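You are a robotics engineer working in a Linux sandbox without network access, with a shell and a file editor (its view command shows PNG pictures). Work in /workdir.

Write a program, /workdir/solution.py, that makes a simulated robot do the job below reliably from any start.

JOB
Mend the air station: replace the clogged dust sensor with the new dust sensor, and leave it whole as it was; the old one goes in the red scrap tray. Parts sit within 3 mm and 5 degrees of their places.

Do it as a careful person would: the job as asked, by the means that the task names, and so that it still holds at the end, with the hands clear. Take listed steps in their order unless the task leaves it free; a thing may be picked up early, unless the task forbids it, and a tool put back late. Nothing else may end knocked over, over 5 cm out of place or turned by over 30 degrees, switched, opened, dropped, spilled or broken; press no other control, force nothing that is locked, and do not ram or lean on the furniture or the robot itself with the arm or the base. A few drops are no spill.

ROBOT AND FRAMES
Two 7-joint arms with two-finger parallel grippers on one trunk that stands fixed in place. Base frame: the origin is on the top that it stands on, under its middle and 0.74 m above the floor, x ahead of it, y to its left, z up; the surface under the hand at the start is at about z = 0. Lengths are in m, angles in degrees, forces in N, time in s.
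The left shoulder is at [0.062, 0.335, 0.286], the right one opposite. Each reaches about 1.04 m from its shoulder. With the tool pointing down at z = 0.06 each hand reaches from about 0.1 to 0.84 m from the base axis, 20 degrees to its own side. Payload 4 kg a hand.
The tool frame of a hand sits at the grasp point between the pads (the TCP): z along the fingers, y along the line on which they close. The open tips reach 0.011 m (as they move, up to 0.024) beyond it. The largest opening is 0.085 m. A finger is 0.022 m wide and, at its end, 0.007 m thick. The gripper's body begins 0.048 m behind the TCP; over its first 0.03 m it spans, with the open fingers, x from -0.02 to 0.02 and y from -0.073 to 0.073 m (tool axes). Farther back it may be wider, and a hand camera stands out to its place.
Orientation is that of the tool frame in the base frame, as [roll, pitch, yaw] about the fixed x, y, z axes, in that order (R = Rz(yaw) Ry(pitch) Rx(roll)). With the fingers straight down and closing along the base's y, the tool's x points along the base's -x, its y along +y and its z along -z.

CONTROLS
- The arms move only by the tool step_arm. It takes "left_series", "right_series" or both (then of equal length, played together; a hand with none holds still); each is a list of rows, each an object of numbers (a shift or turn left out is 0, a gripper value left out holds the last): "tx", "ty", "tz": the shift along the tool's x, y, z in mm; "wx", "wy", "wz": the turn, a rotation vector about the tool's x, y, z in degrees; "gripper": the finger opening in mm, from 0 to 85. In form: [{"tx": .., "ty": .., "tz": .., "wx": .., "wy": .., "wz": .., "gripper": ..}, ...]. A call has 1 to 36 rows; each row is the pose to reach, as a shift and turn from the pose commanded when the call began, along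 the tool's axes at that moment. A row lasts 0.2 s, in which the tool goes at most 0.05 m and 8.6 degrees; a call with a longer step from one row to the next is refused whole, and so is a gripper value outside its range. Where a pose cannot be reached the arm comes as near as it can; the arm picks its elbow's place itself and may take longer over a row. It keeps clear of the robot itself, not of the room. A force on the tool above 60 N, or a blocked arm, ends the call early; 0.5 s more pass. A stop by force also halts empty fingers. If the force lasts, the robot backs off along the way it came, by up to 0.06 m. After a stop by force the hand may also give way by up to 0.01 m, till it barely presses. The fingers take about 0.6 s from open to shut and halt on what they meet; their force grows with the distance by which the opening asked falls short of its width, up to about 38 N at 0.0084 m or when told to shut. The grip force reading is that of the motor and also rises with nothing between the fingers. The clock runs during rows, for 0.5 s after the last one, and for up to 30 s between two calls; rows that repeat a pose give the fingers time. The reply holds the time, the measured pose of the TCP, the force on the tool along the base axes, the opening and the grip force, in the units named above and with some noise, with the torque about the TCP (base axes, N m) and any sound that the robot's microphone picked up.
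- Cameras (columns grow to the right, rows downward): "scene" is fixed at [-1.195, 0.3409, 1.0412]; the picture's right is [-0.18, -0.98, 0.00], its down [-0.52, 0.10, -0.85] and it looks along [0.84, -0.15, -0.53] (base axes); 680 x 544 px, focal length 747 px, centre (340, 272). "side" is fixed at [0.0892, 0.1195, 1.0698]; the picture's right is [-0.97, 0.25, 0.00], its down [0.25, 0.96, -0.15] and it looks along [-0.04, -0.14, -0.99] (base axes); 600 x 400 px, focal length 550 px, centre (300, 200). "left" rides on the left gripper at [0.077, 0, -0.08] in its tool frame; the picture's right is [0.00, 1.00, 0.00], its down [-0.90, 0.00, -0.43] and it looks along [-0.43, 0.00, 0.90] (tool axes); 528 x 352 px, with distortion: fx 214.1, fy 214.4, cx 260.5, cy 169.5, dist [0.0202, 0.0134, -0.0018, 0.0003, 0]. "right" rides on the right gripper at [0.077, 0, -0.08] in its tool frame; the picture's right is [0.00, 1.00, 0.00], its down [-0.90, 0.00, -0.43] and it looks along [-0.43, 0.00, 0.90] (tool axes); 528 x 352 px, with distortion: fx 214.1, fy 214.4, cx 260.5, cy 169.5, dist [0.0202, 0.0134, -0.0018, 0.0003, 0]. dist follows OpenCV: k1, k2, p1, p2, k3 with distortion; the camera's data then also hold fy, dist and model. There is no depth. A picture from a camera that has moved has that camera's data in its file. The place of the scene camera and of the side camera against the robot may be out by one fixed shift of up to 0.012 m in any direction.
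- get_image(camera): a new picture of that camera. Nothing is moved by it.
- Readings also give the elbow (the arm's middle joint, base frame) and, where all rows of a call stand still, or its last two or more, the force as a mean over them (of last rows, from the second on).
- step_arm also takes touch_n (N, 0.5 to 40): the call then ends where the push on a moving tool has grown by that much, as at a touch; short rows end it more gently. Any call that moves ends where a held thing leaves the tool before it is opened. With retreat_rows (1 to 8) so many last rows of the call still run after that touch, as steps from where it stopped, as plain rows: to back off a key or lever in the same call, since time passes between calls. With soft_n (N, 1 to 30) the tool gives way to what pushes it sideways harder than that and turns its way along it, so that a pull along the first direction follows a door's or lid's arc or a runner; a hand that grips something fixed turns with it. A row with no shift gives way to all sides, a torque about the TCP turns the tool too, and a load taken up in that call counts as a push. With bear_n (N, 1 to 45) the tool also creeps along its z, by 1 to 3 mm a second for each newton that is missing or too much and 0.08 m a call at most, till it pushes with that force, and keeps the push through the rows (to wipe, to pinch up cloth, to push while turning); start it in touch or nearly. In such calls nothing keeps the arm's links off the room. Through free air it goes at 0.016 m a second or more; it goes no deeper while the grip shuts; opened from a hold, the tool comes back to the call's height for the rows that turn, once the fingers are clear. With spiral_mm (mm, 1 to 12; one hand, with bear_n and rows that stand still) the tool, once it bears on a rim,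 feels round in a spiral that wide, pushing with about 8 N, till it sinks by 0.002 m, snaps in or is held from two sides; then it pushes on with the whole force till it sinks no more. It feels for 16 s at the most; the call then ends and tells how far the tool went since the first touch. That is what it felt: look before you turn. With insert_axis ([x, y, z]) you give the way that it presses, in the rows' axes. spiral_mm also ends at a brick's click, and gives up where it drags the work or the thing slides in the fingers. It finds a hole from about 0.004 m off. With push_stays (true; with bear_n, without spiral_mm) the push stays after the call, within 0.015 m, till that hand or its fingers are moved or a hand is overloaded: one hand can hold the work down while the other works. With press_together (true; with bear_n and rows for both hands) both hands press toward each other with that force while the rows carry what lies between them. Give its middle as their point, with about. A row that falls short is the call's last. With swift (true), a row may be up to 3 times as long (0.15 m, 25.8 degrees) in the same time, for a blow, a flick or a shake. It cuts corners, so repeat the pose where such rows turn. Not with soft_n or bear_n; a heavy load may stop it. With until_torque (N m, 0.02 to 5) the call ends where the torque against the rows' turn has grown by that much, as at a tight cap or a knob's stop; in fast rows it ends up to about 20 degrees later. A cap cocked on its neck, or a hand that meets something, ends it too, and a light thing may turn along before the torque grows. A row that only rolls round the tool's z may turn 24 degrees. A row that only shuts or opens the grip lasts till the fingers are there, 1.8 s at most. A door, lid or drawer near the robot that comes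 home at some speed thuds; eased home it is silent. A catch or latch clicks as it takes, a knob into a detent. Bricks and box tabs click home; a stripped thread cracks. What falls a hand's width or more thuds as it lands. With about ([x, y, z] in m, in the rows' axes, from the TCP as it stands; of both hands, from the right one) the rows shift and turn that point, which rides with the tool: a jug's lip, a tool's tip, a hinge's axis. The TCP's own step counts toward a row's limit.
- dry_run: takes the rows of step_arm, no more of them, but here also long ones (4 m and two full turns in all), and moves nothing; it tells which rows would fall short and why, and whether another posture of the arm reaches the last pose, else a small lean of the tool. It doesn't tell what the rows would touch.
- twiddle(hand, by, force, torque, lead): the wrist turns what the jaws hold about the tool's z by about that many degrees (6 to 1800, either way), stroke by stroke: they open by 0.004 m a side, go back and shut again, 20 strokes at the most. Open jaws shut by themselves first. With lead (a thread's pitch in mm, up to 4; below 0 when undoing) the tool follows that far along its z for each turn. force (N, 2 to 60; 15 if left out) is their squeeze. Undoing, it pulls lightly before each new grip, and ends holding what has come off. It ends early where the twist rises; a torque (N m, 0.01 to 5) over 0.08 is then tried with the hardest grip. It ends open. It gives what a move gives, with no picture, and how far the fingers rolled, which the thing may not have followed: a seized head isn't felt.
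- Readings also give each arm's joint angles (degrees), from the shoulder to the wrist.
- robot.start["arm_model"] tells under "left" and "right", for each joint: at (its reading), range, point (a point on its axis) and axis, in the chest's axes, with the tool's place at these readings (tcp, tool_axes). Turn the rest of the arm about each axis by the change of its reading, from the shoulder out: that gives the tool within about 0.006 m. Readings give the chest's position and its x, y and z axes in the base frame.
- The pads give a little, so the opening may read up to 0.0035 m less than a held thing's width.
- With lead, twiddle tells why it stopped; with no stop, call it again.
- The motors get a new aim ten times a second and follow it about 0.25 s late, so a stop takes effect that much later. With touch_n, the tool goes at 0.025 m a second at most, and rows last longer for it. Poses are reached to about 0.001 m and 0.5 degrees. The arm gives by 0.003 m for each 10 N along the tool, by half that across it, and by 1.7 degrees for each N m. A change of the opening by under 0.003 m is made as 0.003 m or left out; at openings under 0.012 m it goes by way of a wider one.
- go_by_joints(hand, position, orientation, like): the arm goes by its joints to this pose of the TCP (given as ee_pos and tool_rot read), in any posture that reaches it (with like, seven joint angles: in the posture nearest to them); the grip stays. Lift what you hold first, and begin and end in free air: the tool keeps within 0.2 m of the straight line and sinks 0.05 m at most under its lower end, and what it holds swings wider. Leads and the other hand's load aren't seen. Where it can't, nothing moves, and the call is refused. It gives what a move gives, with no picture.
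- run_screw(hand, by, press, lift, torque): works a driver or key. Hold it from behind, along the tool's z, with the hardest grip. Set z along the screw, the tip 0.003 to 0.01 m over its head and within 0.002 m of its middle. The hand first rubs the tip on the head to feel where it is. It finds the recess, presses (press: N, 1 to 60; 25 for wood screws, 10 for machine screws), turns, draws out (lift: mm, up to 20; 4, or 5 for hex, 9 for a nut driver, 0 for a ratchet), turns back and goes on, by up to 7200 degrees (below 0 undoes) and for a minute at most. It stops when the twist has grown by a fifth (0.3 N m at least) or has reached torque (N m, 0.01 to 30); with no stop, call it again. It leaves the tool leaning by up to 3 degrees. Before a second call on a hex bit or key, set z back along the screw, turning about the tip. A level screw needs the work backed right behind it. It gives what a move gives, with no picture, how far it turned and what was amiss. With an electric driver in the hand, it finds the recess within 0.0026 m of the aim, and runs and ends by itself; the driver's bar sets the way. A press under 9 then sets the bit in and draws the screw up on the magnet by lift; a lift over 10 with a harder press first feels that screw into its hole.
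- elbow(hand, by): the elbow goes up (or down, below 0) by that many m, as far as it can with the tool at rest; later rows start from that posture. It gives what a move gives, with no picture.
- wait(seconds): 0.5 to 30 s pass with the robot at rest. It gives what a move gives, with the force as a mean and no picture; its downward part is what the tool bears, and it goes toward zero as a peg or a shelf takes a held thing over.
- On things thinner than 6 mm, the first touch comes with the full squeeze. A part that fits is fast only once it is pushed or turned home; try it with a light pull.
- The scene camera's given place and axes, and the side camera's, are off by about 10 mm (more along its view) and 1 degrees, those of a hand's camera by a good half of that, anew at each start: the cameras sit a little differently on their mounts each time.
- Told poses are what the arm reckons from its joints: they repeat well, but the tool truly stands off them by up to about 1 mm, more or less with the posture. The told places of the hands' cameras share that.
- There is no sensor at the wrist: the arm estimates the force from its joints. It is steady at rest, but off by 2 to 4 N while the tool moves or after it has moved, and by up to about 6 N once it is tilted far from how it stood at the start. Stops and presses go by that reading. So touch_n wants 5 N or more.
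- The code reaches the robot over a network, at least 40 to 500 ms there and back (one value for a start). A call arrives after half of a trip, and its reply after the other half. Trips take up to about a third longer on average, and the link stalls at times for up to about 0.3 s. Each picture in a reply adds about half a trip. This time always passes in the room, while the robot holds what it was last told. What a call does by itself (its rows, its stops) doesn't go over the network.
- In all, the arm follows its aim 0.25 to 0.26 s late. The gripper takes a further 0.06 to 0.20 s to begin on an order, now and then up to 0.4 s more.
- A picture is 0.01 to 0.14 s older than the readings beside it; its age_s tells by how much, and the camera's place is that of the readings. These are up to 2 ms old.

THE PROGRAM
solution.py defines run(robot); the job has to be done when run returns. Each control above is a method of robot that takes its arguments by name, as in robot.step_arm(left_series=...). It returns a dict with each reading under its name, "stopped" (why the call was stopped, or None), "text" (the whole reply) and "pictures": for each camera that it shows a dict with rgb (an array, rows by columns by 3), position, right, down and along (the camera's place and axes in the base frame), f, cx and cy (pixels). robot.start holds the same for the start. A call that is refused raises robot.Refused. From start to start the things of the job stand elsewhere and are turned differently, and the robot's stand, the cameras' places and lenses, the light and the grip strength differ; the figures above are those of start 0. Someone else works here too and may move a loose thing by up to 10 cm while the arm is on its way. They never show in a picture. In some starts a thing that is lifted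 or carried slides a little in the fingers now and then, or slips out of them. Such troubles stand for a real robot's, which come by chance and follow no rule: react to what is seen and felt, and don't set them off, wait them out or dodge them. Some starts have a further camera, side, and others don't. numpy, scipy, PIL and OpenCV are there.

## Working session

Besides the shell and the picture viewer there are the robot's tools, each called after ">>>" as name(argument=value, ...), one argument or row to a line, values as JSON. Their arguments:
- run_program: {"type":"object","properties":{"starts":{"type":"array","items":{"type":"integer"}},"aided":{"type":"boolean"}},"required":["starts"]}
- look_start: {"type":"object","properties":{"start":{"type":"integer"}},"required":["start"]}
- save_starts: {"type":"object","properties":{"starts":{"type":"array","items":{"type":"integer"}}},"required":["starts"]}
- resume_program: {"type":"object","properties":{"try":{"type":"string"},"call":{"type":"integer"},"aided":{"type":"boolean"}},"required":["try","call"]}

Start 0 reads:
time: 0.0
left_ee_pos: [0.4054, 0.4782, 0.3264]
left_tool_rot: [180.0, 0.0, -180.0]
left_wrist_force: [0.0, 0.0, 0.0]
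left_moment: [0.0, 0.0, 0.0]
left_opening: 0.0851
left_gripper_force: 0.0
left_joint angles: [17.8, 11.5, 50.9, 93.9, -9.1, 79.0, -145.8]
left_elbow: [0.1469, 0.3101, 0.697]
right_ee_pos: [0.373, 0.0474, 0.2774]
right_tool_rot: [-180.0, 0.0, -180.0]
right_wrist_force: [0.0, 0.0, 0.0]
right_moment: [0.0, 0.0, 0.0]
right_opening: 0.0851
right_gripper_force: 0.1
right_joint angles: [50.6, 26.1, 0.7, 78.0, -0.3, 75.9, 130.1]
right_elbow: [0.1821, -0.1901, 0.6641]
chest position: [-0.0001, -0.0001, 0.2857]
chest axes: [[1.0, -0.0002, 0.0], [0.0002, 1.0, 0.0], [0.0, 0.0, 1.0]]
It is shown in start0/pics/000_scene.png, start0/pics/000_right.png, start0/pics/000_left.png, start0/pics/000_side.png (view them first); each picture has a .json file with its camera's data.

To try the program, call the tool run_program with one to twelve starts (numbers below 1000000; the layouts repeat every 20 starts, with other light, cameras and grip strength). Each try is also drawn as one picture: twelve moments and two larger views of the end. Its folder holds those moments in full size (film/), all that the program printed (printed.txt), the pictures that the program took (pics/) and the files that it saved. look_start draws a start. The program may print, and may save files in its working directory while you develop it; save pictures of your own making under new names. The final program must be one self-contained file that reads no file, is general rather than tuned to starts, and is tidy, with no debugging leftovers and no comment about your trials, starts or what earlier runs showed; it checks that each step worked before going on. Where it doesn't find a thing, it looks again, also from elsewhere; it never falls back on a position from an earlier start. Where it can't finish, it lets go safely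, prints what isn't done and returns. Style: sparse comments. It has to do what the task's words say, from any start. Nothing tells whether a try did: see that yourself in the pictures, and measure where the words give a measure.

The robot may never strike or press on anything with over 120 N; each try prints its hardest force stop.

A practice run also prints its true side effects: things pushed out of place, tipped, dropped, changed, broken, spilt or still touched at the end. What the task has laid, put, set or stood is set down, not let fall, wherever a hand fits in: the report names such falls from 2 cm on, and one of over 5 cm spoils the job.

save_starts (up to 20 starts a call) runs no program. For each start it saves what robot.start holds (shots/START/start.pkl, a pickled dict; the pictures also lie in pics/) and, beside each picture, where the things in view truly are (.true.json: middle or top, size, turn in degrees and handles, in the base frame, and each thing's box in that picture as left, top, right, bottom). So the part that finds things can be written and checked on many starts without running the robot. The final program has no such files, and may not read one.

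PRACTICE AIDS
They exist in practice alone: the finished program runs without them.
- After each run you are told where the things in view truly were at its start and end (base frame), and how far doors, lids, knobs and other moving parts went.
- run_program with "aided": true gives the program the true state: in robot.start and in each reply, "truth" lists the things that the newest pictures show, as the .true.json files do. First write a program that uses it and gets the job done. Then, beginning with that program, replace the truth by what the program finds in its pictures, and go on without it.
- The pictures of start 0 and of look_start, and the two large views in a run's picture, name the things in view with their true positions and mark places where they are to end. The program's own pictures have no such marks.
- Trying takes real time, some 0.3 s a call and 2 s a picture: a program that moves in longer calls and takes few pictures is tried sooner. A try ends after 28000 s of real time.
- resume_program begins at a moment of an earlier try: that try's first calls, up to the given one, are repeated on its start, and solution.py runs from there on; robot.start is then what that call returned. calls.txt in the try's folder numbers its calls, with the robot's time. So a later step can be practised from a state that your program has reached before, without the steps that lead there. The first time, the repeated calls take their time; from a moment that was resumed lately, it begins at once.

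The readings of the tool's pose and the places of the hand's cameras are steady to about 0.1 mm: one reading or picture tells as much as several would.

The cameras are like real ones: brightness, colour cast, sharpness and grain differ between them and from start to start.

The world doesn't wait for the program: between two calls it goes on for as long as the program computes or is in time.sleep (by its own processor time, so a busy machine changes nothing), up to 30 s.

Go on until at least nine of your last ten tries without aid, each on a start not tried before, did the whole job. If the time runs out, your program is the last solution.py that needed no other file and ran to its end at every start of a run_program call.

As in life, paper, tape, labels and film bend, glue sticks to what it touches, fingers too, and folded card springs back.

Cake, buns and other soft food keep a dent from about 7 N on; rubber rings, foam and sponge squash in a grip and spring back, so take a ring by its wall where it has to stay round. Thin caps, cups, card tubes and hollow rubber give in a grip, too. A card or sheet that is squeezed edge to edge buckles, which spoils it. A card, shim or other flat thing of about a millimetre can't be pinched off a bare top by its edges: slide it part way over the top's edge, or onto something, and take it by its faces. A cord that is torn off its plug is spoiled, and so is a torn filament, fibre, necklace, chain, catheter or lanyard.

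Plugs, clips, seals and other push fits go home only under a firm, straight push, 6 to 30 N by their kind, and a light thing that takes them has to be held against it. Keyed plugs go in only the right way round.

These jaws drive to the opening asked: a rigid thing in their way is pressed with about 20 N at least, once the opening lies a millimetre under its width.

```bash
cd /workdir; ls -laR . | head -50; cat start0/pics/*.json; nproc; free -g; python3 -V
```

```text
.:
total 16
drwxr-xr-x  4 agent agent 4096 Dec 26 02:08 .
drwxr-xr-x 22 root  root  4096 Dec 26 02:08 ..
drwxr-xr-x  2 agent agent 4096 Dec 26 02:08 pics
drwxr-xr-x  3 agent agent 4096 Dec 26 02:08 start0

./pics:
total 8
drwxr-xr-x 2 agent agent 4096 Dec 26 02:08 .
drwxr-xr-x 4 agent agent 4096 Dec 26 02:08 ..

./start0:
total 12
drwxr-xr-x 3 agent agent 4096 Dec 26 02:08 .
drwxr-xr-x 4 agent agent 4096 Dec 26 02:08 ..
drwxr-xr-x 2 agent agent 4096 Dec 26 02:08 pics

./start0/pics:
total 1368
drwxr-xr-x 2 agent agent   4096 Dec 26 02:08 .
drwxr-xr-x 3 agent agent   4096 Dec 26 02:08 ..
-rw-r--r-- 1 agent agent    275 Jan  1  1970 000_left.json
-rw-r--r-- 1 agent agent 280851 Jan  1  1970 000_left.png
-rw-r--r-- 1 agent agent    273 Jan  1  1970 000_right.json
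-rw-r--r-- 1 agent agent 242231 Jan  1  1970 000_right.png
-rw-r--r-- 1 agent agent    197 Jan  1  1970 000_scene.json
-rw-r--r-- 1 agent agent 507016 Jan  1  1970 000_scene.png
-rw-r--r-- 1 agent agent    198 Jan  1  1970 000_side.json
-rw-r--r-- 1 agent agent 336292 Jan  1  1970 000_side.png
{"position": [0.3284, 0.4784, 0.4063], "right": [-0.0001, 1.0, -0.0006], "down": [0.9029, 0.0003, 0.4297], "along": [0.4297, -0.0006, -0.9029], "f": 214.1, "cx": 260.5, "cy": 169.5, "fy": 214.4, "dist": [0.0202, 0.0134, -0.0018, 0.0003, 0], "model": "radial", "age_s": 0.042}{"position": [0.2964, 0.0477, 0.3571], "right": [0.0002, 1.0, -0.0002], "down": [0.903, -0.0001, 0.4299], "along": [0.4299, -0.0003, -0.903], "f": 214.1, "cx": 260.5, "cy": 169.5, "fy": 214.4, "dist": [0.0202, 0.0134, -0.0018, 0.0003, 0], "model": "radial", "age_s": 0.024}{"position": [-1.195, 0.3409, 1.0412], "right": [-0.1823, -0.9832, 0.0], "down": [-0.5177, 0.096, -0.8502], "along": [0.8359, -0.155, -0.5265], "f": 747.3, "cx": 340.0, "cy": 272.0, "age_s": 0.044}{"position": [0.0892, 0.1195, 1.0698], "right": [-0.9684, 0.2493, 0.0], "down": [0.2467, 0.9581, -0.1458], "along": [-0.0364, -0.1412, -0.9893], "f": 549.5, "cx": 300.0, "cy": 200.0, "age_s": 0.044}2
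               total        used        free      shared  buff/cache   available
Mem:               3           0           3           0           0           3
Swap:              0           0           0
Python 3.13.15
```

View /workdir/start0/pics/000_scene.png

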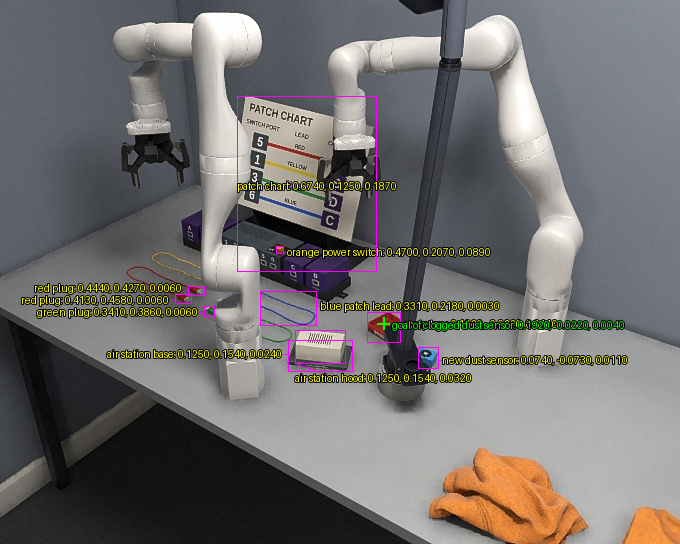

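View /workdir/start0/pics/000_right.png

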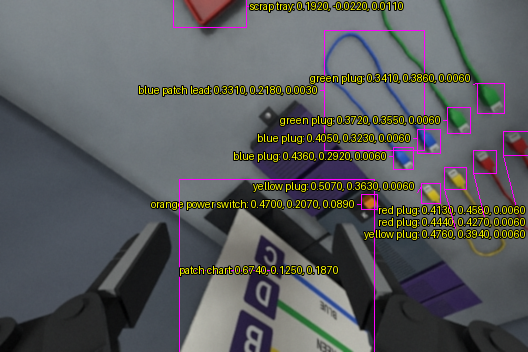

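View /workdir/start0/pics/000_left.png

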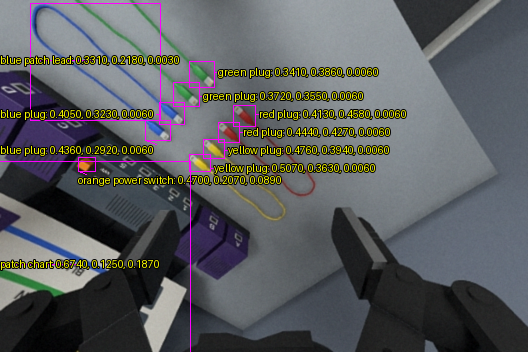

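View /workdir/start0/pics/000_side.png

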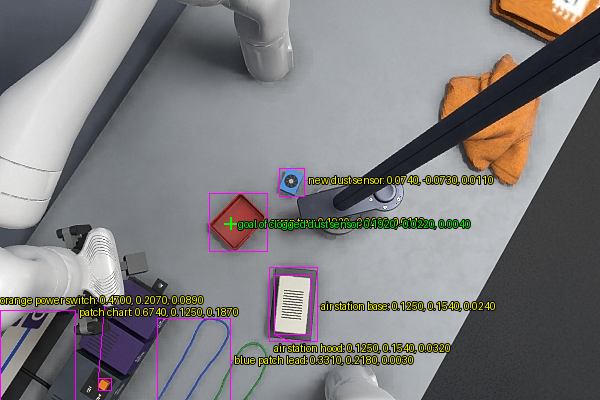

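>>> save_starts(
  starts=[0,1,2,3,4,5,6,7,8,9,10,11,12,13,14,15,16,17,18,19],
)

```text
shots/0: start.pkl, pics/000_scene.true.json, pics/000_right.true.json, pics/000_left.true.json, pics/000_side.true.json
shots/1: start.pkl, pics/000_scene.true.json, pics/000_right.true.json, pics/000_left.true.json, pics/000_side.true.json
shots/2: start.pkl, pics/000_scene.true.json, pics/000_right.true.json, pics/000_left.true.json, pics/000_side.true.json
shots/3: start.pkl, pics/000_scene.true.json, pics/000_right.true.json, pics/000_left.true.json, pics/000_side.true.json
shots/4: start.pkl, pics/000_scene.true.json, pics/000_right.true.json, pics/000_left.true.json, pics/000_side.true.json
shots/5: start.pkl, pics/000_scene.true.json, pics/000_right.true.json, pics/000_left.true.json, pics/000_side.true.json
shots/6: start.pkl, pics/000_scene.true.json, pics/000_right.true.json, pics/000_left.true.json, pics/000_side.true.json
shots/7: start.pkl, pics/000_scene.true.json, pics/000_right.true.json, pics/000_left.true.json, pics/000_side.true.json
shots/8: start.pkl, pics/000_scene.true.json, pics/000_right.true.json, pics/000_left.true.json, pics/000_side.true.json
shots/9: start.pkl, pics/000_scene.true.json, pics/000_right.true.json, pics/000_left.true.json, pics/000_side.true.json
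shots/10: start.pkl, pics/000_scene.true.json, pics/000_right.true.json, pics/000_left.true.json, pics/000_side.true.json
shots/11: start.pkl, pics/000_scene.true.json, pics/000_right.true.json, pics/000_left.true.json, pics/000_side.true.json
shots/12: start.pkl, pics/000_scene.true.json, pics/000_right.true.json, pics/000_left.true.json, pics/000_side.true.json
shots/13: start.pkl, pics/000_scene.true.json, pics/000_right.true.json, pics/000_left.true.json, pics/000_side.true.json
shots/14: start.pkl, pics/000_scene.true.json, pics/000_right.true.json, pics/000_left.true.json, pics/000_side.true.json
shots/15: start.pkl, pics/000_scene.true.json, pics/000_right.true.json, pics/000_left.true.json, pics/000_side.true.json
shots/16: start.pkl, pics/000_scene.true.json, pics/000_right.true.json, pics/000_left.true.json, pics/000_side.true.json
shots/17: start.pkl, pics/000_scene.true.json, pics/000_right.true.json, pics/000_left.true.json, pics/000_side.true.json
shots/18: start.pkl, pics/000_scene.true.json, pics/000_right.true.json, pics/000_left.true.json, pics/000_side.true.json
shots/19: start.pkl, pics/000_scene.true.json, pics/000_right.true.json, pics/000_left.true.json, pics/000_side.true.json
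```

```bash
cd /workdir; ls shots/0 shots/0/pics; cat shots/0/pics/000_side.true.json; python3 -c "
import pickle
d=pickle.load(open('shots/0/start.pkl','rb'))
for k,v in d.items():
    if k=='pictures':
        for c,p in v.items(): print(c,{a:(b.shape if a=='rgb' else b) for a,b in p.items()})
    else: print(k,repr(v))
"; pip list 2>/dev/null
```

```text
shots/0:
pics
start.pkl

shots/0/pics:
000_left.json
000_left.png
000_left.true.json
000_right.json
000_right.png
000_right.true.json
000_scene.json
000_scene.png
000_scene.true.json
000_side.json
000_side.png
000_side.true.json
{"time_s": 0.0, "things": [{"name": "air station base", "centre": [0.125, 0.154, 0.024], "size": [0.132, 0.08, 0.048], "yaw": -109.0, "tilt": 0, "foot_top_z": [0.0, 0.048], "box": [269, 267, 317, 341]}, {"name": "new dust sensor", "centre": [0.074, -0.073, 0.011], "size": [0.044, 0.034, 0.022], "yaw": 53.0, "tilt": 0, "foot_top_z": [0.0, 0.022], "box": [279, 168, 304, 196]}, {"name": "air station hood", "centre": [0.125, 0.154, 0.032], "size": [0.101, 0.057, 0.04], "yaw": -109.0, "tilt": 0, "foot_top_z": [0.012, 0.052], "box": [274, 275, 310, 334]}, {"name": "red scrap tray", "top": [0.192, -0.022, 0.004], "size": [0.08, 0.062], "yaw": -148.0}, {"name": "orange power switch", "centre": [0.47, 0.207, 0.089], "handles": [[0.47, 0.207, 0.091]], "moves": "slides", "axis": [0.71, -0.71, 0.0], "now": 0.0, "shut_open": [0.0, 0.016], "box": [98, 378, 111, 390]}, {"name": "red plug", "centre": [0.413, 0.458, 0.006], "size": [0.014, 0.012, 0.047], "yaw": 135.0, "tilt": 90, "foot_top_z": [0.0, 0.012]}, {"name": "blue patch lead", "centre": [0.331, 0.218, 0.003], "corners": [[0.39, 0.307, 0.006], [0.256, 0.171, 0.002], [0.289, 0.143, 0.002], [0.421, 0.276, 0.006]], "top_z": 0.006, "box": [157, 318, 230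, 400]}, {"name": "red plug", "centre": [0.444, 0.427, 0.006], "size": [0.014, 0.012, 0.047], "yaw": 135.0, "tilt": 90, "foot_top_z": [0.0, 0.012]}, {"name": "scrap tray", "centre": [0.192, -0.022, 0.011], "size": [0.09, 0.072, 0.022], "yaw": -148.0, "tilt": 0, "foot_top_z": [0.0, 0.022], "box": [209, 193, 267, 251]}, {"name": "patch chart", "centre": [0.674, 0.125, 0.187], "size": [0.42, 0.125, 0.374], "yaw": -135.0, "tilt": 0, "foot_top_z": [0.0, 0.374], "box": [0, 310, 75, 400]}, {"name": "yellow plug", "centre": [0.476, 0.394, 0.006], "size": [0.014, 0.012, 0.047], "yaw": 135.0, "tilt": 90, "foot_top_z": [0.0, 0.012]}, {"name": "green plug", "centre": [0.341, 0.386, 0.006], "size": [0.014, 0.012, 0.047], "yaw": -45.0, "tilt": 90, "foot_top_z": [0.0, 0.012]}, {"name": "green plug", "centre": [0.372, 0.355, 0.006], "size": [0.014, 0.012, 0.047], "yaw": -45.0, "tilt": 90, "foot_top_z": [0.0, 0.012]}, {"name": "yellow plug", "centre": [0.507, 0.363, 0.006], "size": [0.014, 0.012, 0.047], "yaw": 135.0, "tilt": 90, "foot_top_z": [0.0, 0.012]}, {"name": "blue plug", "centre": [0.405, 0.323, 0.006], "size": [0.014, 0.012, 0.047], "yaw": -45.0, "tilt": 90, "foot_top_z": [0.0, 0.012]}, {"name": "blue plug", "centre": [0.436, 0.292, 0.006], "size": [0.014, 0.012, 0.047], "yaw": -45.0, "tilt": 90, "foot_top_z": [0.0, 0.012]}]}stopped None
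text 'time: 0.0\nleft_ee_pos: [0.4054, 0.4782, 0.3264]\nleft_tool_rot: [180.0, 0.0, -180.0]\nleft_wrist_force: [0.0, 0.0, 0.0]\nleft_moment: [0.0, 0.0, 0.0]\nleft_opening: 0.0851\nleft_gripper_force: 0.0\nleft_joint angles: [17.8, 11.5, 50.9, 93.9, -9.1, 79.0, -145.8]\nleft_elbow: [0.1469, 0.3101, 0.697]\nright_ee_pos: [0.373, 0.0474, 0.2774]\nright_tool_rot: [-180.0, 0.0, -180.0]\nright_wrist_force: [0.0, 0.0, 0.0]\nright_moment: [0.0, 0.0, 0.0]\nright_opening: 0.0851\nright_gripper_force: 0.1\nright_joint angles: [50.6, 26.1, 0.7, 78.0, -0.3, 75.9, 130.1]\nright_elbow: [0.1821, -0.1901, 0.6641]\nchest position: [-0.0001, -0.0001, 0.2857]\nchest axes: [[1.0, -0.0002, 0.0], [0.0002, 1.0, 0.0], [0.0, 0.0, 1.0]]'
time 0.0
left_ee_pos [0.4054, 0.4782, 0.3264]
left_tool_rot [180.0, 0.0, -180.0]
left_wrist_force [0.0, 0.0, 0.0]
left_moment [0.0, 0.0, 0.0]
left_opening 0.0851
left_gripper_force 0.0
left_joint angles [17.8, 11.5, 50.9, 93.9, -9.1, 79.0, -145.8]
left_elbow [0.1469, 0.3101, 0.697]
right_ee_pos [0.373, 0.0474, 0.2774]
right_tool_rot [-180.0, 0.0, -180.0]
right_wrist_force [0.0, 0.0, 0.0]
right_moment [0.0, 0.0, 0.0]
right_opening 0.0851
right_gripper_force 0.1
right_joint angles [50.6, 26.1, 0.7, 78.0, -0.3, 75.9, 130.1]
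right_elbow [0.1821, -0.1901, 0.6641]
chest position [-0.0001, -0.0001, 0.2857]
chest axes [[1.0, -0.0002, 0.0], [0.0002, 1.0, 0.0], [0.0, 0.0, 1.0]]
scene {'position': array([-1.195 ,  0.3409,  1.0412]), 'right': array([-0.1823, -0.9832,  0.    ]), 'down': array([-0.5177,  0.096 , -0.8502]), 'along': array([ 0.8359, -0.155 , -0.5265]), 'f': 747.3, 'cx': 340.0, 'cy': 272.0, 'age_s': 0.044, 'rgb': (544, 680, 3)}
right {'position': array([0.2964, 0.0477, 0.3571]), 'right': array([ 2.e-04,  1.e+00, -2.e-04]), 'down': array([ 9.030e-01, -1.000e-04,  4.299e-01]), 'along': array([ 4.299e-01, -3.000e-04, -9.030e-01]), 'f': 214.1, 'cx': 260.5, 'cy': 169.5, 'fy': 214.4, 'dist': array([ 0.0202,  0.0134, -0.0018,  0.0003,  0.    ]), 'model': 'radial', 'age_s': 0.024, 'rgb': (352, 528, 3)}
left {'position': array([0.3284, 0.4784, 0.4063]), 'right': array([-1.e-04,  1.e+00, -6.e-04]), 'down': array([9.029e-01, 3.000e-04, 4.297e-01]), 'along': array([ 4.297e-01, -6.000e-04, -9.029e-01]), 'f': 214.1, 'cx': 260.5, 'cy': 169.5, 'fy': 214.4, 'dist': array([ 0.0202,  0.0134, -0.0018,  0.0003,  0.    ]), 'model': 'radial', 'age_s': 0.042, 'rgb': (352, 528, 3)}
side {'position': array([0.0892, 0.1195, 1.0698]), 'right': array([-0.9684,  0.2493,  0.    ]), 'down': array([ 0.2467,  0.9581, -0.1458]), 'along': array([-0.0364, -0.1412, -0.9893]), 'f': 549.5, 'cx': 300.0, 'cy': 200.0, 'age_s': 0.044, 'rgb': (400, 600, 3)}
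arm_model {'left': {'at': [17.81, 11.47, 50.91, 93.89, -9.06, 78.96, -145.76], 'range': [[-175.0, 175.0], [-126.0, 126.0], [-175.0, 175.0], [2.0, 145.0], [-175.0, 175.0], [-117.0, 117.0], [-175.0, 175.0]], 'point': [[0.06, 0.33, -0.1283], [0.0616, 0.3351, 0.0], [0.1034, 0.3284, 0.2062], [0.1466, 0.3103, 0.4114], [0.319, 0.4202, 0.3705], [0.405, 0.4786, 0.3502], [0.4052, 0.4785, 0.1828]], 'axis': [[0.0, 0.0, -1.0], [0.3059, 0.9521, 0.0], [0.1893, -0.0608, 0.98], [-0.5314, 0.8329, 0.1543], [0.811, 0.5529, -0.1915], [-0.5633, 0.8262, -0.0003], [0.0002, -0.0002, -1.0]], 'slides': [False, False, False, False, False, False, False], 'tcp': [0.4052, 0.4784, 0.0407], 'tool_axes': [[-1.0, -0.0008, -0.0002], [-0.0008, 1.0, -0.0002], [0.0002, -0.0002, -1.0]]}, 'right': {'at': [50.58, 26.12, 0.67, 77.97, -0.3, 75.9, 130.11], 'range': [[-175.0, 175.0], [-126.0, 126.0], [-175.0, 175.0], [2.0, 145.0], [-175.0, 175.0], [-117.0, 117.0], [-175.0, 175.0]], 'point': [[0.06, -0.33, -0.1283], [0.0642, -0.3334, 0.0], [0.1279, -0.2659, 0.1889], [0.1818, -0.1903, 0.3778], [0.3071, -0.0315, 0.3271], [0.3731, 0.0472, 0.3013], [0.3731, 0.0474, 0.1338]], 'axis': [[0.0, 0.0, 1.0], [-0.7726, 0.6349, 0.0], [-0.2795, -0.3401, -0.8979], [-0.7658, 0.643, -0.0051], [-0.6247, -0.742, 0.2433], [-0.765, 0.644, -0.0001], [-0.0003, -0.0003, 1.0]], 'slides': [False, False, False, False, False, False, False], 'tcp': [0.3731, 0.0474, -0.0082], 'tool_axes': [[-1.0, -0.0004, -0.0003], [-0.0004, 1.0, 0.0003], [0.0003, 0.0003, -1.0]]}}
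```

```bash
cd /workdir; python3 -c "
import pickle,json,glob
for s in range(20):
    d=pickle.load(open(f'shots/{s}/start.pkl','rb'))
    print('--',s,list(d['pictures']),d['left_ee_pos'],d['left_tool_rot'],d['right_ee_pos'],d['right_tool_rot'],d['chest position'], d['pictures']['scene']['position'],d['pictures']['side']['position'], d['arm_model']['left']['point'][0],d['arm_model']['right']['point'][0])
    seen={}
    for f in glob.glob(f'shots/{s}/pics/*.true.json'):
        for t in json.load(open(f))['things']:
            seen[t['name']]=t
    for n in ['air station base','air station hood','new dust sensor','scrap tray','clogged dust sensor']:
        if n in seen: print('   ',n,seen[n]['centre'],seen[n]['size'],seen[n]['yaw'])
    print('   others:',[n for n in seen if 'air st' not in n and 'sensor' not in n and 'tray' not in n])
"
python3 -c "
from PIL import Image
for c in ['scene','side']:
  for k in range(2):
    ims=[Image.open(f'/workdir/shots/{s}/pics/000_{c}.png') for s in range(k*10,k*10+10)]
    W,H=ims[0].size
    o=Image.new('RGB',(W*4,H*3))
    for i,im in enumerate(ims): o.paste(im,((i%4)*W,(i//4)*H))
    o.save(f'/workdir/pics/m_{c}{k}.png')
"
```

```text
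-- 0 ['scene', 'right', 'left', 'side'] [0.4054, 0.4782, 0.3264] [180.0, 0.0, -180.0] [0.373, 0.0474, 0.2774] [-180.0, 0.0, -180.0] [-0.0001, -0.0001, 0.2857] [-1.195   0.3409  1.0412] [0.0892 0.1195 1.0698] [0.06, 0.33, -0.1283] [0.06, -0.33, -0.1283]
    air station base [0.125, 0.154, 0.024] [0.132, 0.08, 0.048] -109.0
    air station hood [0.125, 0.154, 0.032] [0.101, 0.057, 0.04] -109.0
    new dust sensor [0.074, -0.073, 0.011] [0.044, 0.034, 0.022] 53.0
    scrap tray [0.192, -0.022, 0.011] [0.09, 0.072, 0.022] -148.0
   others: ['orange power switch', 'red plug', 'blue patch lead', 'patch chart', 'yellow plug', 'green plug', 'blue plug']
-- 1 ['scene', 'right', 'left', 'side'] [0.4244, 0.6213, 0.2659] [-180.0, 0.1, -180.0] [0.3713, 0.0564, 0.2464] [180.0, 0.0, -179.9] [-0.0, 0.0002, 0.2857] [0.67   0.6004 0.8714] [-0.0046  0.2846  1.0885] [0.06, 0.33, -0.1283] [0.06, -0.33, -0.1283]
    air station base [0.144, 0.157, 0.024] [0.132, 0.08, 0.048] 161.0
    air station hood [0.144, 0.157, 0.032] [0.101, 0.057, 0.04] 161.0
    new dust sensor [0.086, -0.063, 0.011] [0.044, 0.034, 0.022] -28.0
    scrap tray [0.221, -0.006, 0.011] [0.09, 0.072, 0.022] -126.0
   others: ['orange power switch', 'red plug', 'blue patch lead', 'green plug', 'yellow plug', 'green patch lead', 'patch chart', 'blue plug']
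-- 2 ['scene', 'right', 'left', 'side'] [0.5622, 0.4191, 0.256] [180.0, 0.0, -180.0] [0.4471, -0.1077, 0.281] [-180.0, 0.0, 180.0] [-0.0, 0.0001, 0.2859] [-0.2697  0.4991  0.6576] [0.1714 0.1465 1.0375] [0.06, 0.33, -0.1283] [0.06, -0.33, -0.1283]
    air station base [0.255, 0.097, 0.024] [0.132, 0.08, 0.048] -137.0
    air station hood [0.255, 0.097, 0.032] [0.101, 0.057, 0.04] -137.0
    new dust sensor [0.156, -0.061, 0.011] [0.044, 0.034, 0.022] -62.0
    scrap tray [0.303, -0.037, 0.011] [0.09, 0.072, 0.022] -135.0
   others: ['orange power switch', 'yellow plug', 'red plug', 'blue plug', 'green plug', 'blue patch lead', 'green patch lead']
-- 3 ['scene', 'right', 'left', 'side'] [0.3687, 0.0766, 0.3373] [-180.0, 0.1, -179.8] [0.4645, -0.283, 0.2524] [-180.0, 0.1, -180.0] [-0.0, 0.0, 0.2859] [-0.162  -0.5025  0.7194] [ 0.1439 -0.036   0.9314] [0.06, 0.33, -0.1283] [0.06, -0.33, -0.1283]
    air station base [0.254, -0.02, 0.024] [0.132, 0.08, 0.048] -83.0
    air station hood [0.254, -0.02, 0.032] [0.101, 0.057, 0.04] -83.0
    new dust sensor [0.16, -0.143, 0.011] [0.044, 0.034, 0.022] -76.0
    scrap tray [0.417, -0.066, 0.011] [0.09, 0.072, 0.022] -9.0
   others: ['orange power switch', 'blue patch lead', 'green patch lead', 'blue plug', 'green plug', 'patch chart']
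-- 4 ['scene', 'right', 'left', 'side'] [0.3667, 0.0837, 0.3288] [-180.0, 0.0, -180.0] [0.4531, -0.3001, 0.3081] [-180.0, 0.0, -180.0] [0.0002, 0.0001, 0.2859] [0.371  0.525  0.5487] [ 0.1051 -0.2022  0.9094] [0.06, 0.33, -0.1283] [0.06, -0.33, -0.1283]
    air station base [0.206, -0.05, 0.024] [0.132, 0.08, 0.048] -90.0
    air station hood [0.206, -0.05, 0.032] [0.101, 0.057, 0.04] -90.0
    new dust sensor [0.47, -0.129, 0.011] [0.044, 0.034, 0.022] 94.0
    scrap tray [0.352, -0.006, 0.011] [0.09, 0.072, 0.022] -11.0
   others: ['orange power switch', 'blue patch lead', 'green patch lead', 'blue plug', 'green plug', 'patch chart']
-- 5 ['scene', 'right', 'left', 'side'] [0.4313, 0.3307, 0.3166] [-179.9, 0.0, -179.9] [0.5355, -0.092, 0.2507] [180.0, 0.1, 180.0] [0.0001, 0.0001, 0.2858] [0.2832 0.6349 0.692 ] [ 0.1239 -0.1284  0.9762] [0.06, 0.33, -0.1283] [0.06, -0.33, -0.1283]
    air station base [0.209, 0.119, 0.024] [0.132, 0.08, 0.048] -163.0
    air station hood [0.209, 0.119, 0.032] [0.101, 0.057, 0.04] -163.0
    new dust sensor [0.137, -0.061, 0.011] [0.044, 0.034, 0.022] -73.0
    scrap tray [0.303, -0.037, 0.011] [0.09, 0.072, 0.022] -135.0
   others: ['orange power switch', 'green patch lead', 'green plug', 'blue plug', 'blue patch lead', 'red plug', 'yellow plug']
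-- 6 ['scene', 'right', 'left', 'side'] [0.428, 0.1674, 0.3048] [-180.0, 0.0, -179.9] [0.496, -0.2224, 0.2665] [-180.0, 0.0, 180.0] [0.0001, 0.0, 0.2859] [-0.1444  0.4061  0.6894] [-0.0102 -0.188   0.8882] [0.06, 0.33, -0.1283] [0.06, -0.33, -0.1283]
    air station base [0.206, 0.011, 0.024] [0.132, 0.08, 0.048] -105.0
    air station hood [0.206, 0.011, 0.032] [0.101, 0.057, 0.04] -105.0
    new dust sensor [0.428, -0.037, 0.011] [0.044, 0.034, 0.022] 20.0
    scrap tray [0.375, -0.147, 0.011] [0.09, 0.072, 0.022] 170.0
   others: ['orange power switch', 'blue patch lead', 'patch chart', 'blue plug', 'green patch lead', 'green plug', 'yellow plug', 'red plug']
-- 7 ['scene', 'right', 'left', 'side'] [0.4152, 0.3502, 0.2936] [179.9, 0.1, 179.9] [0.4579, -0.0409, 0.2577] [179.9, 0.0, 180.0] [0.0, -0.0001, 0.2857] [0.8635 0.3327 1.0996] [0.3546 0.0506 0.953 ] [0.06, 0.33, -0.1283] [0.06, -0.33, -0.1283]
    air station base [0.272, 0.11, 0.024] [0.132, 0.08, 0.048] -139.0
    air station hood [0.272, 0.11, 0.032] [0.101, 0.057, 0.04] -139.0
    new dust sensor [0.223, -0.042, 0.011] [0.044, 0.034, 0.022] -48.0
    scrap tray [0.341, 0.018, 0.011] [0.09, 0.072, 0.022] 125.0
   others: ['orange power switch', 'green patch lead', 'green plug', 'blue plug', 'blue patch lead', 'red plug', 'yellow plug']
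-- 8 ['scene', 'right', 'left', 'side'] [0.4563, 0.0546, 0.2779] [180.0, -0.1, -179.9] [0.425, -0.3394, 0.2725] [-180.0, 0.1, 180.0] [-0.0001, -0.0, 0.2859] [-0.208   0.6406  0.8581] [ 0.1421 -0.1908  0.9169] [0.06, 0.33, -0.1283] [0.06, -0.33, -0.1283]
    air station base [0.212, -0.072, 0.024] [0.132, 0.08, 0.048] -114.0
    air station hood [0.212, -0.072, 0.032] [0.101, 0.057, 0.04] -114.0
    new dust sensor [0.308, 0.051, 0.011] [0.044, 0.034, 0.022] 174.0
    scrap tray [0.371, -0.191, 0.011] [0.09, 0.072, 0.022] -121.0
   others: ['orange power switch', 'blue patch lead', 'green patch lead', 'patch chart', 'blue plug', 'green plug']
-- 9 ['scene', 'right', 'left', 'side'] [0.4341, 0.4523, 0.3445] [180.0, 0.0, -180.0] [0.369, 0.074, 0.3382] [179.9, 0.0, 180.0] [0.0, -0.0002, 0.2858] [-0.3543  0.2142  0.7814] [-0.071  -0.164   1.2892] [0.06, 0.33, -0.1283] [0.06, -0.33, -0.1283]
    air station base [0.237, 0.192, 0.024] [0.132, 0.08, 0.048] -161.0
    air station hood [0.237, 0.192, 0.032] [0.101, 0.057, 0.04] -161.0
    new dust sensor [0.053, 0.126, 0.011] [0.044, 0.034, 0.022] 100.0
    scrap tray [0.2, 0.016, 0.011] [0.09, 0.072, 0.022] 157.0
   others: ['orange power switch', 'blue plug', 'green plug', 'yellow plug', 'red plug', 'green patch lead', 'blue patch lead']
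-- 10 ['scene', 'right', 'left', 'side'] [0.4049, 0.3634, 0.3099] [180.0, 0.1, -179.9] [0.459, -0.0322, 0.2506] [180.0, 0.0, 180.0] [0.0002, 0.0001, 0.2859] [0.8287 0.294  0.6201] [0.6638 0.1795 1.2091] [0.06, 0.33, -0.1283] [0.06, -0.33, -0.1283]
    air station base [0.316, 0.093, 0.024] [0.132, 0.08, 0.048] -104.0
    air station hood [0.316, 0.093, 0.032] [0.101, 0.057, 0.04] -104.0
    new dust sensor [0.147, 0.201, 0.011] [0.044, 0.034, 0.022] -88.0
    scrap tray [0.237, -0.059, 0.011] [0.09, 0.072, 0.022] 70.0
   others: ['orange power switch', 'green patch lead', 'green plug', 'blue plug', 'blue patch lead', 'red plug', 'yellow plug']
-- 11 ['scene', 'right', 'left', 'side'] [0.5415, 0.0476, 0.328] [180.0, 0.0, -180.0] [0.4402, -0.447, 0.2803] [179.9, 0.1, -180.0] [-0.0002, 0.0, 0.2858] [ 0.2613 -0.7192  0.7488] [ 0.1928 -0.0298  0.9716] [0.06, 0.33, -0.1283] [0.06, -0.33, -0.1283]
    air station base [0.238, -0.12, 0.024] [0.132, 0.08, 0.048] -68.0
    air station hood [0.238, -0.12, 0.032] [0.101, 0.057, 0.04] -68.0
    new dust sensor [0.273, 0.059, 0.011] [0.044, 0.034, 0.022] 122.0
    scrap tray [0.386, -0.203, 0.011] [0.09, 0.072, 0.022] 3.0
   others: ['orange power switch', 'patch chart', 'blue patch lead', 'orange t-shirt']
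-- 12 ['scene', 'right', 'left', 'side'] [0.4417, 0.4562, 0.2608] [-180.0, 0.1, -180.0] [0.376, -0.0091, 0.2666] [-180.0, 0.0, -180.0] [0.0, -0.0001, 0.2857] [0.7104 0.5136 0.73  ] [0.1602 0.0345 0.9747] [0.06, 0.33, -0.1283] [0.06, -0.33, -0.1283]
    air station base [0.193, 0.137, 0.024] [0.132, 0.08, 0.048] -180.0
    air station hood [0.193, 0.137, 0.032] [0.101, 0.057, 0.04] -180.0
    new dust sensor [0.319, 0.032, 0.011] [0.044, 0.034, 0.022] -124.0
    scrap tray [0.257, -0.055, 0.011] [0.09, 0.072, 0.022] 28.0
   others: ['green plug', 'red plug', 'blue plug', 'yellow plug', 'green patch lead', 'orange power switch', 'blue patch lead']
-- 13 ['scene', 'right', 'left', 'side'] [0.3674, 0.0821, 0.3423] [180.0, 0.0, -179.9] [0.458, -0.2939, 0.3063] [-179.8, 0.1, 180.0] [-0.0, 0.0001, 0.2858] [-0.1314  0.503   1.0628] [ 0.1338 -0.2095  0.9391] [0.06, 0.33, -0.1283] [0.06, -0.33, -0.1283]
    air station base [0.376, 0.01, 0.024] [0.132, 0.08, 0.048] -71.0
    air station hood [0.376, 0.01, 0.032] [0.101, 0.057, 0.04] -71.0
    new dust sensor [0.177, -0.161, 0.011] [0.044, 0.034, 0.022] -159.0
    scrap tray [0.39, -0.17, 0.011] [0.09, 0.072, 0.022] 48.0
   others: ['orange power switch', 'blue patch lead', 'green patch lead', 'blue plug', 'green plug', 'patch chart']
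-- 14 ['scene', 'right', 'left', 'side'] [0.4502, 0.0939, 0.2595] [180.0, 0.0, -179.9] [0.5086, -0.4246, 0.3277] [180.0, 0.1, -179.9] [-0.0001, -0.0001, 0.2857] [ 0.203  -0.7597  0.7361] [ 0.2711 -0.0588  0.9865] [0.06, 0.33, -0.1283] [0.06, -0.33, -0.1283]
    air station base [0.317, -0.043, 0.024] [0.132, 0.08, 0.048] -87.0
    air station hood [0.317, -0.043, 0.032] [0.101, 0.057, 0.04] -87.0
    new dust sensor [0.237, -0.221, 0.011] [0.044, 0.034, 0.022] -75.0
    scrap tray [0.44, -0.112, 0.011] [0.09, 0.072, 0.022] -90.0
   others: ['orange power switch', 'blue patch lead', 'green patch lead', 'patch chart', 'blue plug', 'green plug', 'yellow plug']
-- 15 ['scene', 'right', 'left', 'side'] [0.5011, 0.5484, 0.2737] [179.9, 0.1, 179.9] [0.3749, -0.0337, 0.2882] [-180.0, 0.0, -180.0] [-0.0002, -0.0001, 0.2857] [-0.713   0.5267  0.7711] [0.0816 0.2826 1.0268] [0.06, 0.33, -0.1283] [0.06, -0.33, -0.1283]
    air station base [0.211, 0.144, 0.024] [0.132, 0.08, 0.048] -135.0
    air station hood [0.211, 0.144, 0.032] [0.101, 0.057, 0.04] -135.0
    new dust sensor [0.166, -0.013, 0.011] [0.044, 0.034, 0.022] 122.0
    scrap tray [0.257, -0.054, 0.011] [0.09, 0.072, 0.022] 66.0
   others: ['red plug', 'yellow plug', 'green plug', 'blue plug', 'orange power switch', 'blue patch lead', 'green patch lead']
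-- 16 ['scene', 'right', 'left', 'side'] [0.4284, 0.1688, 0.3009] [-180.0, 0.1, -179.9] [0.4912, -0.2314, 0.246] [180.0, 0.0, -179.9] [0.0, -0.0001, 0.2857] [ 0.4241 -0.889   0.8505] [0.0173 0.0545 0.8837] [0.06, 0.33, -0.1283] [0.06, -0.33, -0.1283]
    air station base [0.277, -0.009, 0.024] [0.132, 0.08, 0.048] -97.0
    air station hood [0.277, -0.009, 0.032] [0.101, 0.057, 0.04] -97.0
    new dust sensor [0.407, 0.05, 0.011] [0.044, 0.034, 0.022] -42.0
    scrap tray [0.427, -0.162, 0.011] [0.09, 0.072, 0.022] -42.0
   others: ['orange power switch', 'blue patch lead', 'patch chart', 'blue plug', 'green patch lead', 'green plug', 'yellow plug', 'red plug']
-- 17 ['scene', 'right', 'left', 'side'] [0.5109, 0.5126, 0.3039] [180.0, 0.0, 179.9] [0.3755, -0.0256, 0.2847] [180.0, 0.0, 179.9] [-0.0, 0.0002, 0.2859] [0.7723 0.4668 0.8411] [0.058  0.2899 1.031 ] [0.06, 0.33, -0.1283] [0.06, -0.33, -0.1283]
    air station base [0.185, 0.116, 0.024] [0.132, 0.08, 0.048] -111.0
    air station hood [0.185, 0.116, 0.032] [0.101, 0.057, 0.04] -111.0
    new dust sensor [0.143, -0.057, 0.011] [0.044, 0.034, 0.022] -155.0
    scrap tray [0.308, 0.03, 0.011] [0.09, 0.072, 0.022] 3.0
   others: ['red plug', 'yellow plug', 'green plug', 'orange power switch', 'blue plug', 'blue patch lead', 'green patch lead']
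-- 18 ['scene', 'right', 'left', 'side'] [0.375, 0.2666, 0.3132] [180.0, 0.0, -180.0] [0.372, -0.0562, 0.3444] [180.0, 0.0, 180.0] [-0.0001, 0.0001, 0.2858] [-0.0534 -0.4262  0.735 ] [0.0497 0.175  0.9385] [0.06, 0.33, -0.1283] [0.06, -0.33, -0.1283]
    air station base [0.333, 0.069, 0.024] [0.132, 0.08, 0.048] -164.0
    air station hood [0.333, 0.069, 0.032] [0.101, 0.057, 0.04] -164.0
    new dust sensor [0.082, 0.068, 0.011] [0.044, 0.034, 0.022] 143.0
    scrap tray [0.221, -0.057, 0.011] [0.09, 0.072, 0.022] 155.0
   others: ['orange power switch', 'green patch lead', 'blue patch lead', 'green plug', 'blue plug', 'red plug', 'yellow plug']
-- 19 ['scene', 'right', 'left', 'side'] [0.5063, 0.557, 0.2472] [179.9, 0.0, 179.9] [0.3737, -0.0449, 0.3259] [-180.0, 0.0, 180.0] [-0.0001, 0.0001, 0.2858] [0.9731 0.4404 0.698 ] [0.3504 0.3273 1.0495] [0.06, 0.33, -0.1283] [0.06, -0.33, -0.1283]
    air station base [0.22, 0.111, 0.024] [0.132, 0.08, 0.048] -126.0
    air station hood [0.22, 0.111, 0.032] [0.101, 0.057, 0.04] -126.0
    new dust sensor [0.135, 0.011, 0.011] [0.044, 0.034, 0.022] -101.0
    scrap tray [0.33, 0.04, 0.011] [0.09, 0.072, 0.022] 42.0
   others: ['red plug', 'yellow plug', 'green plug', 'blue plug', 'orange power switch', 'green patch lead', 'blue patch lead']
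```

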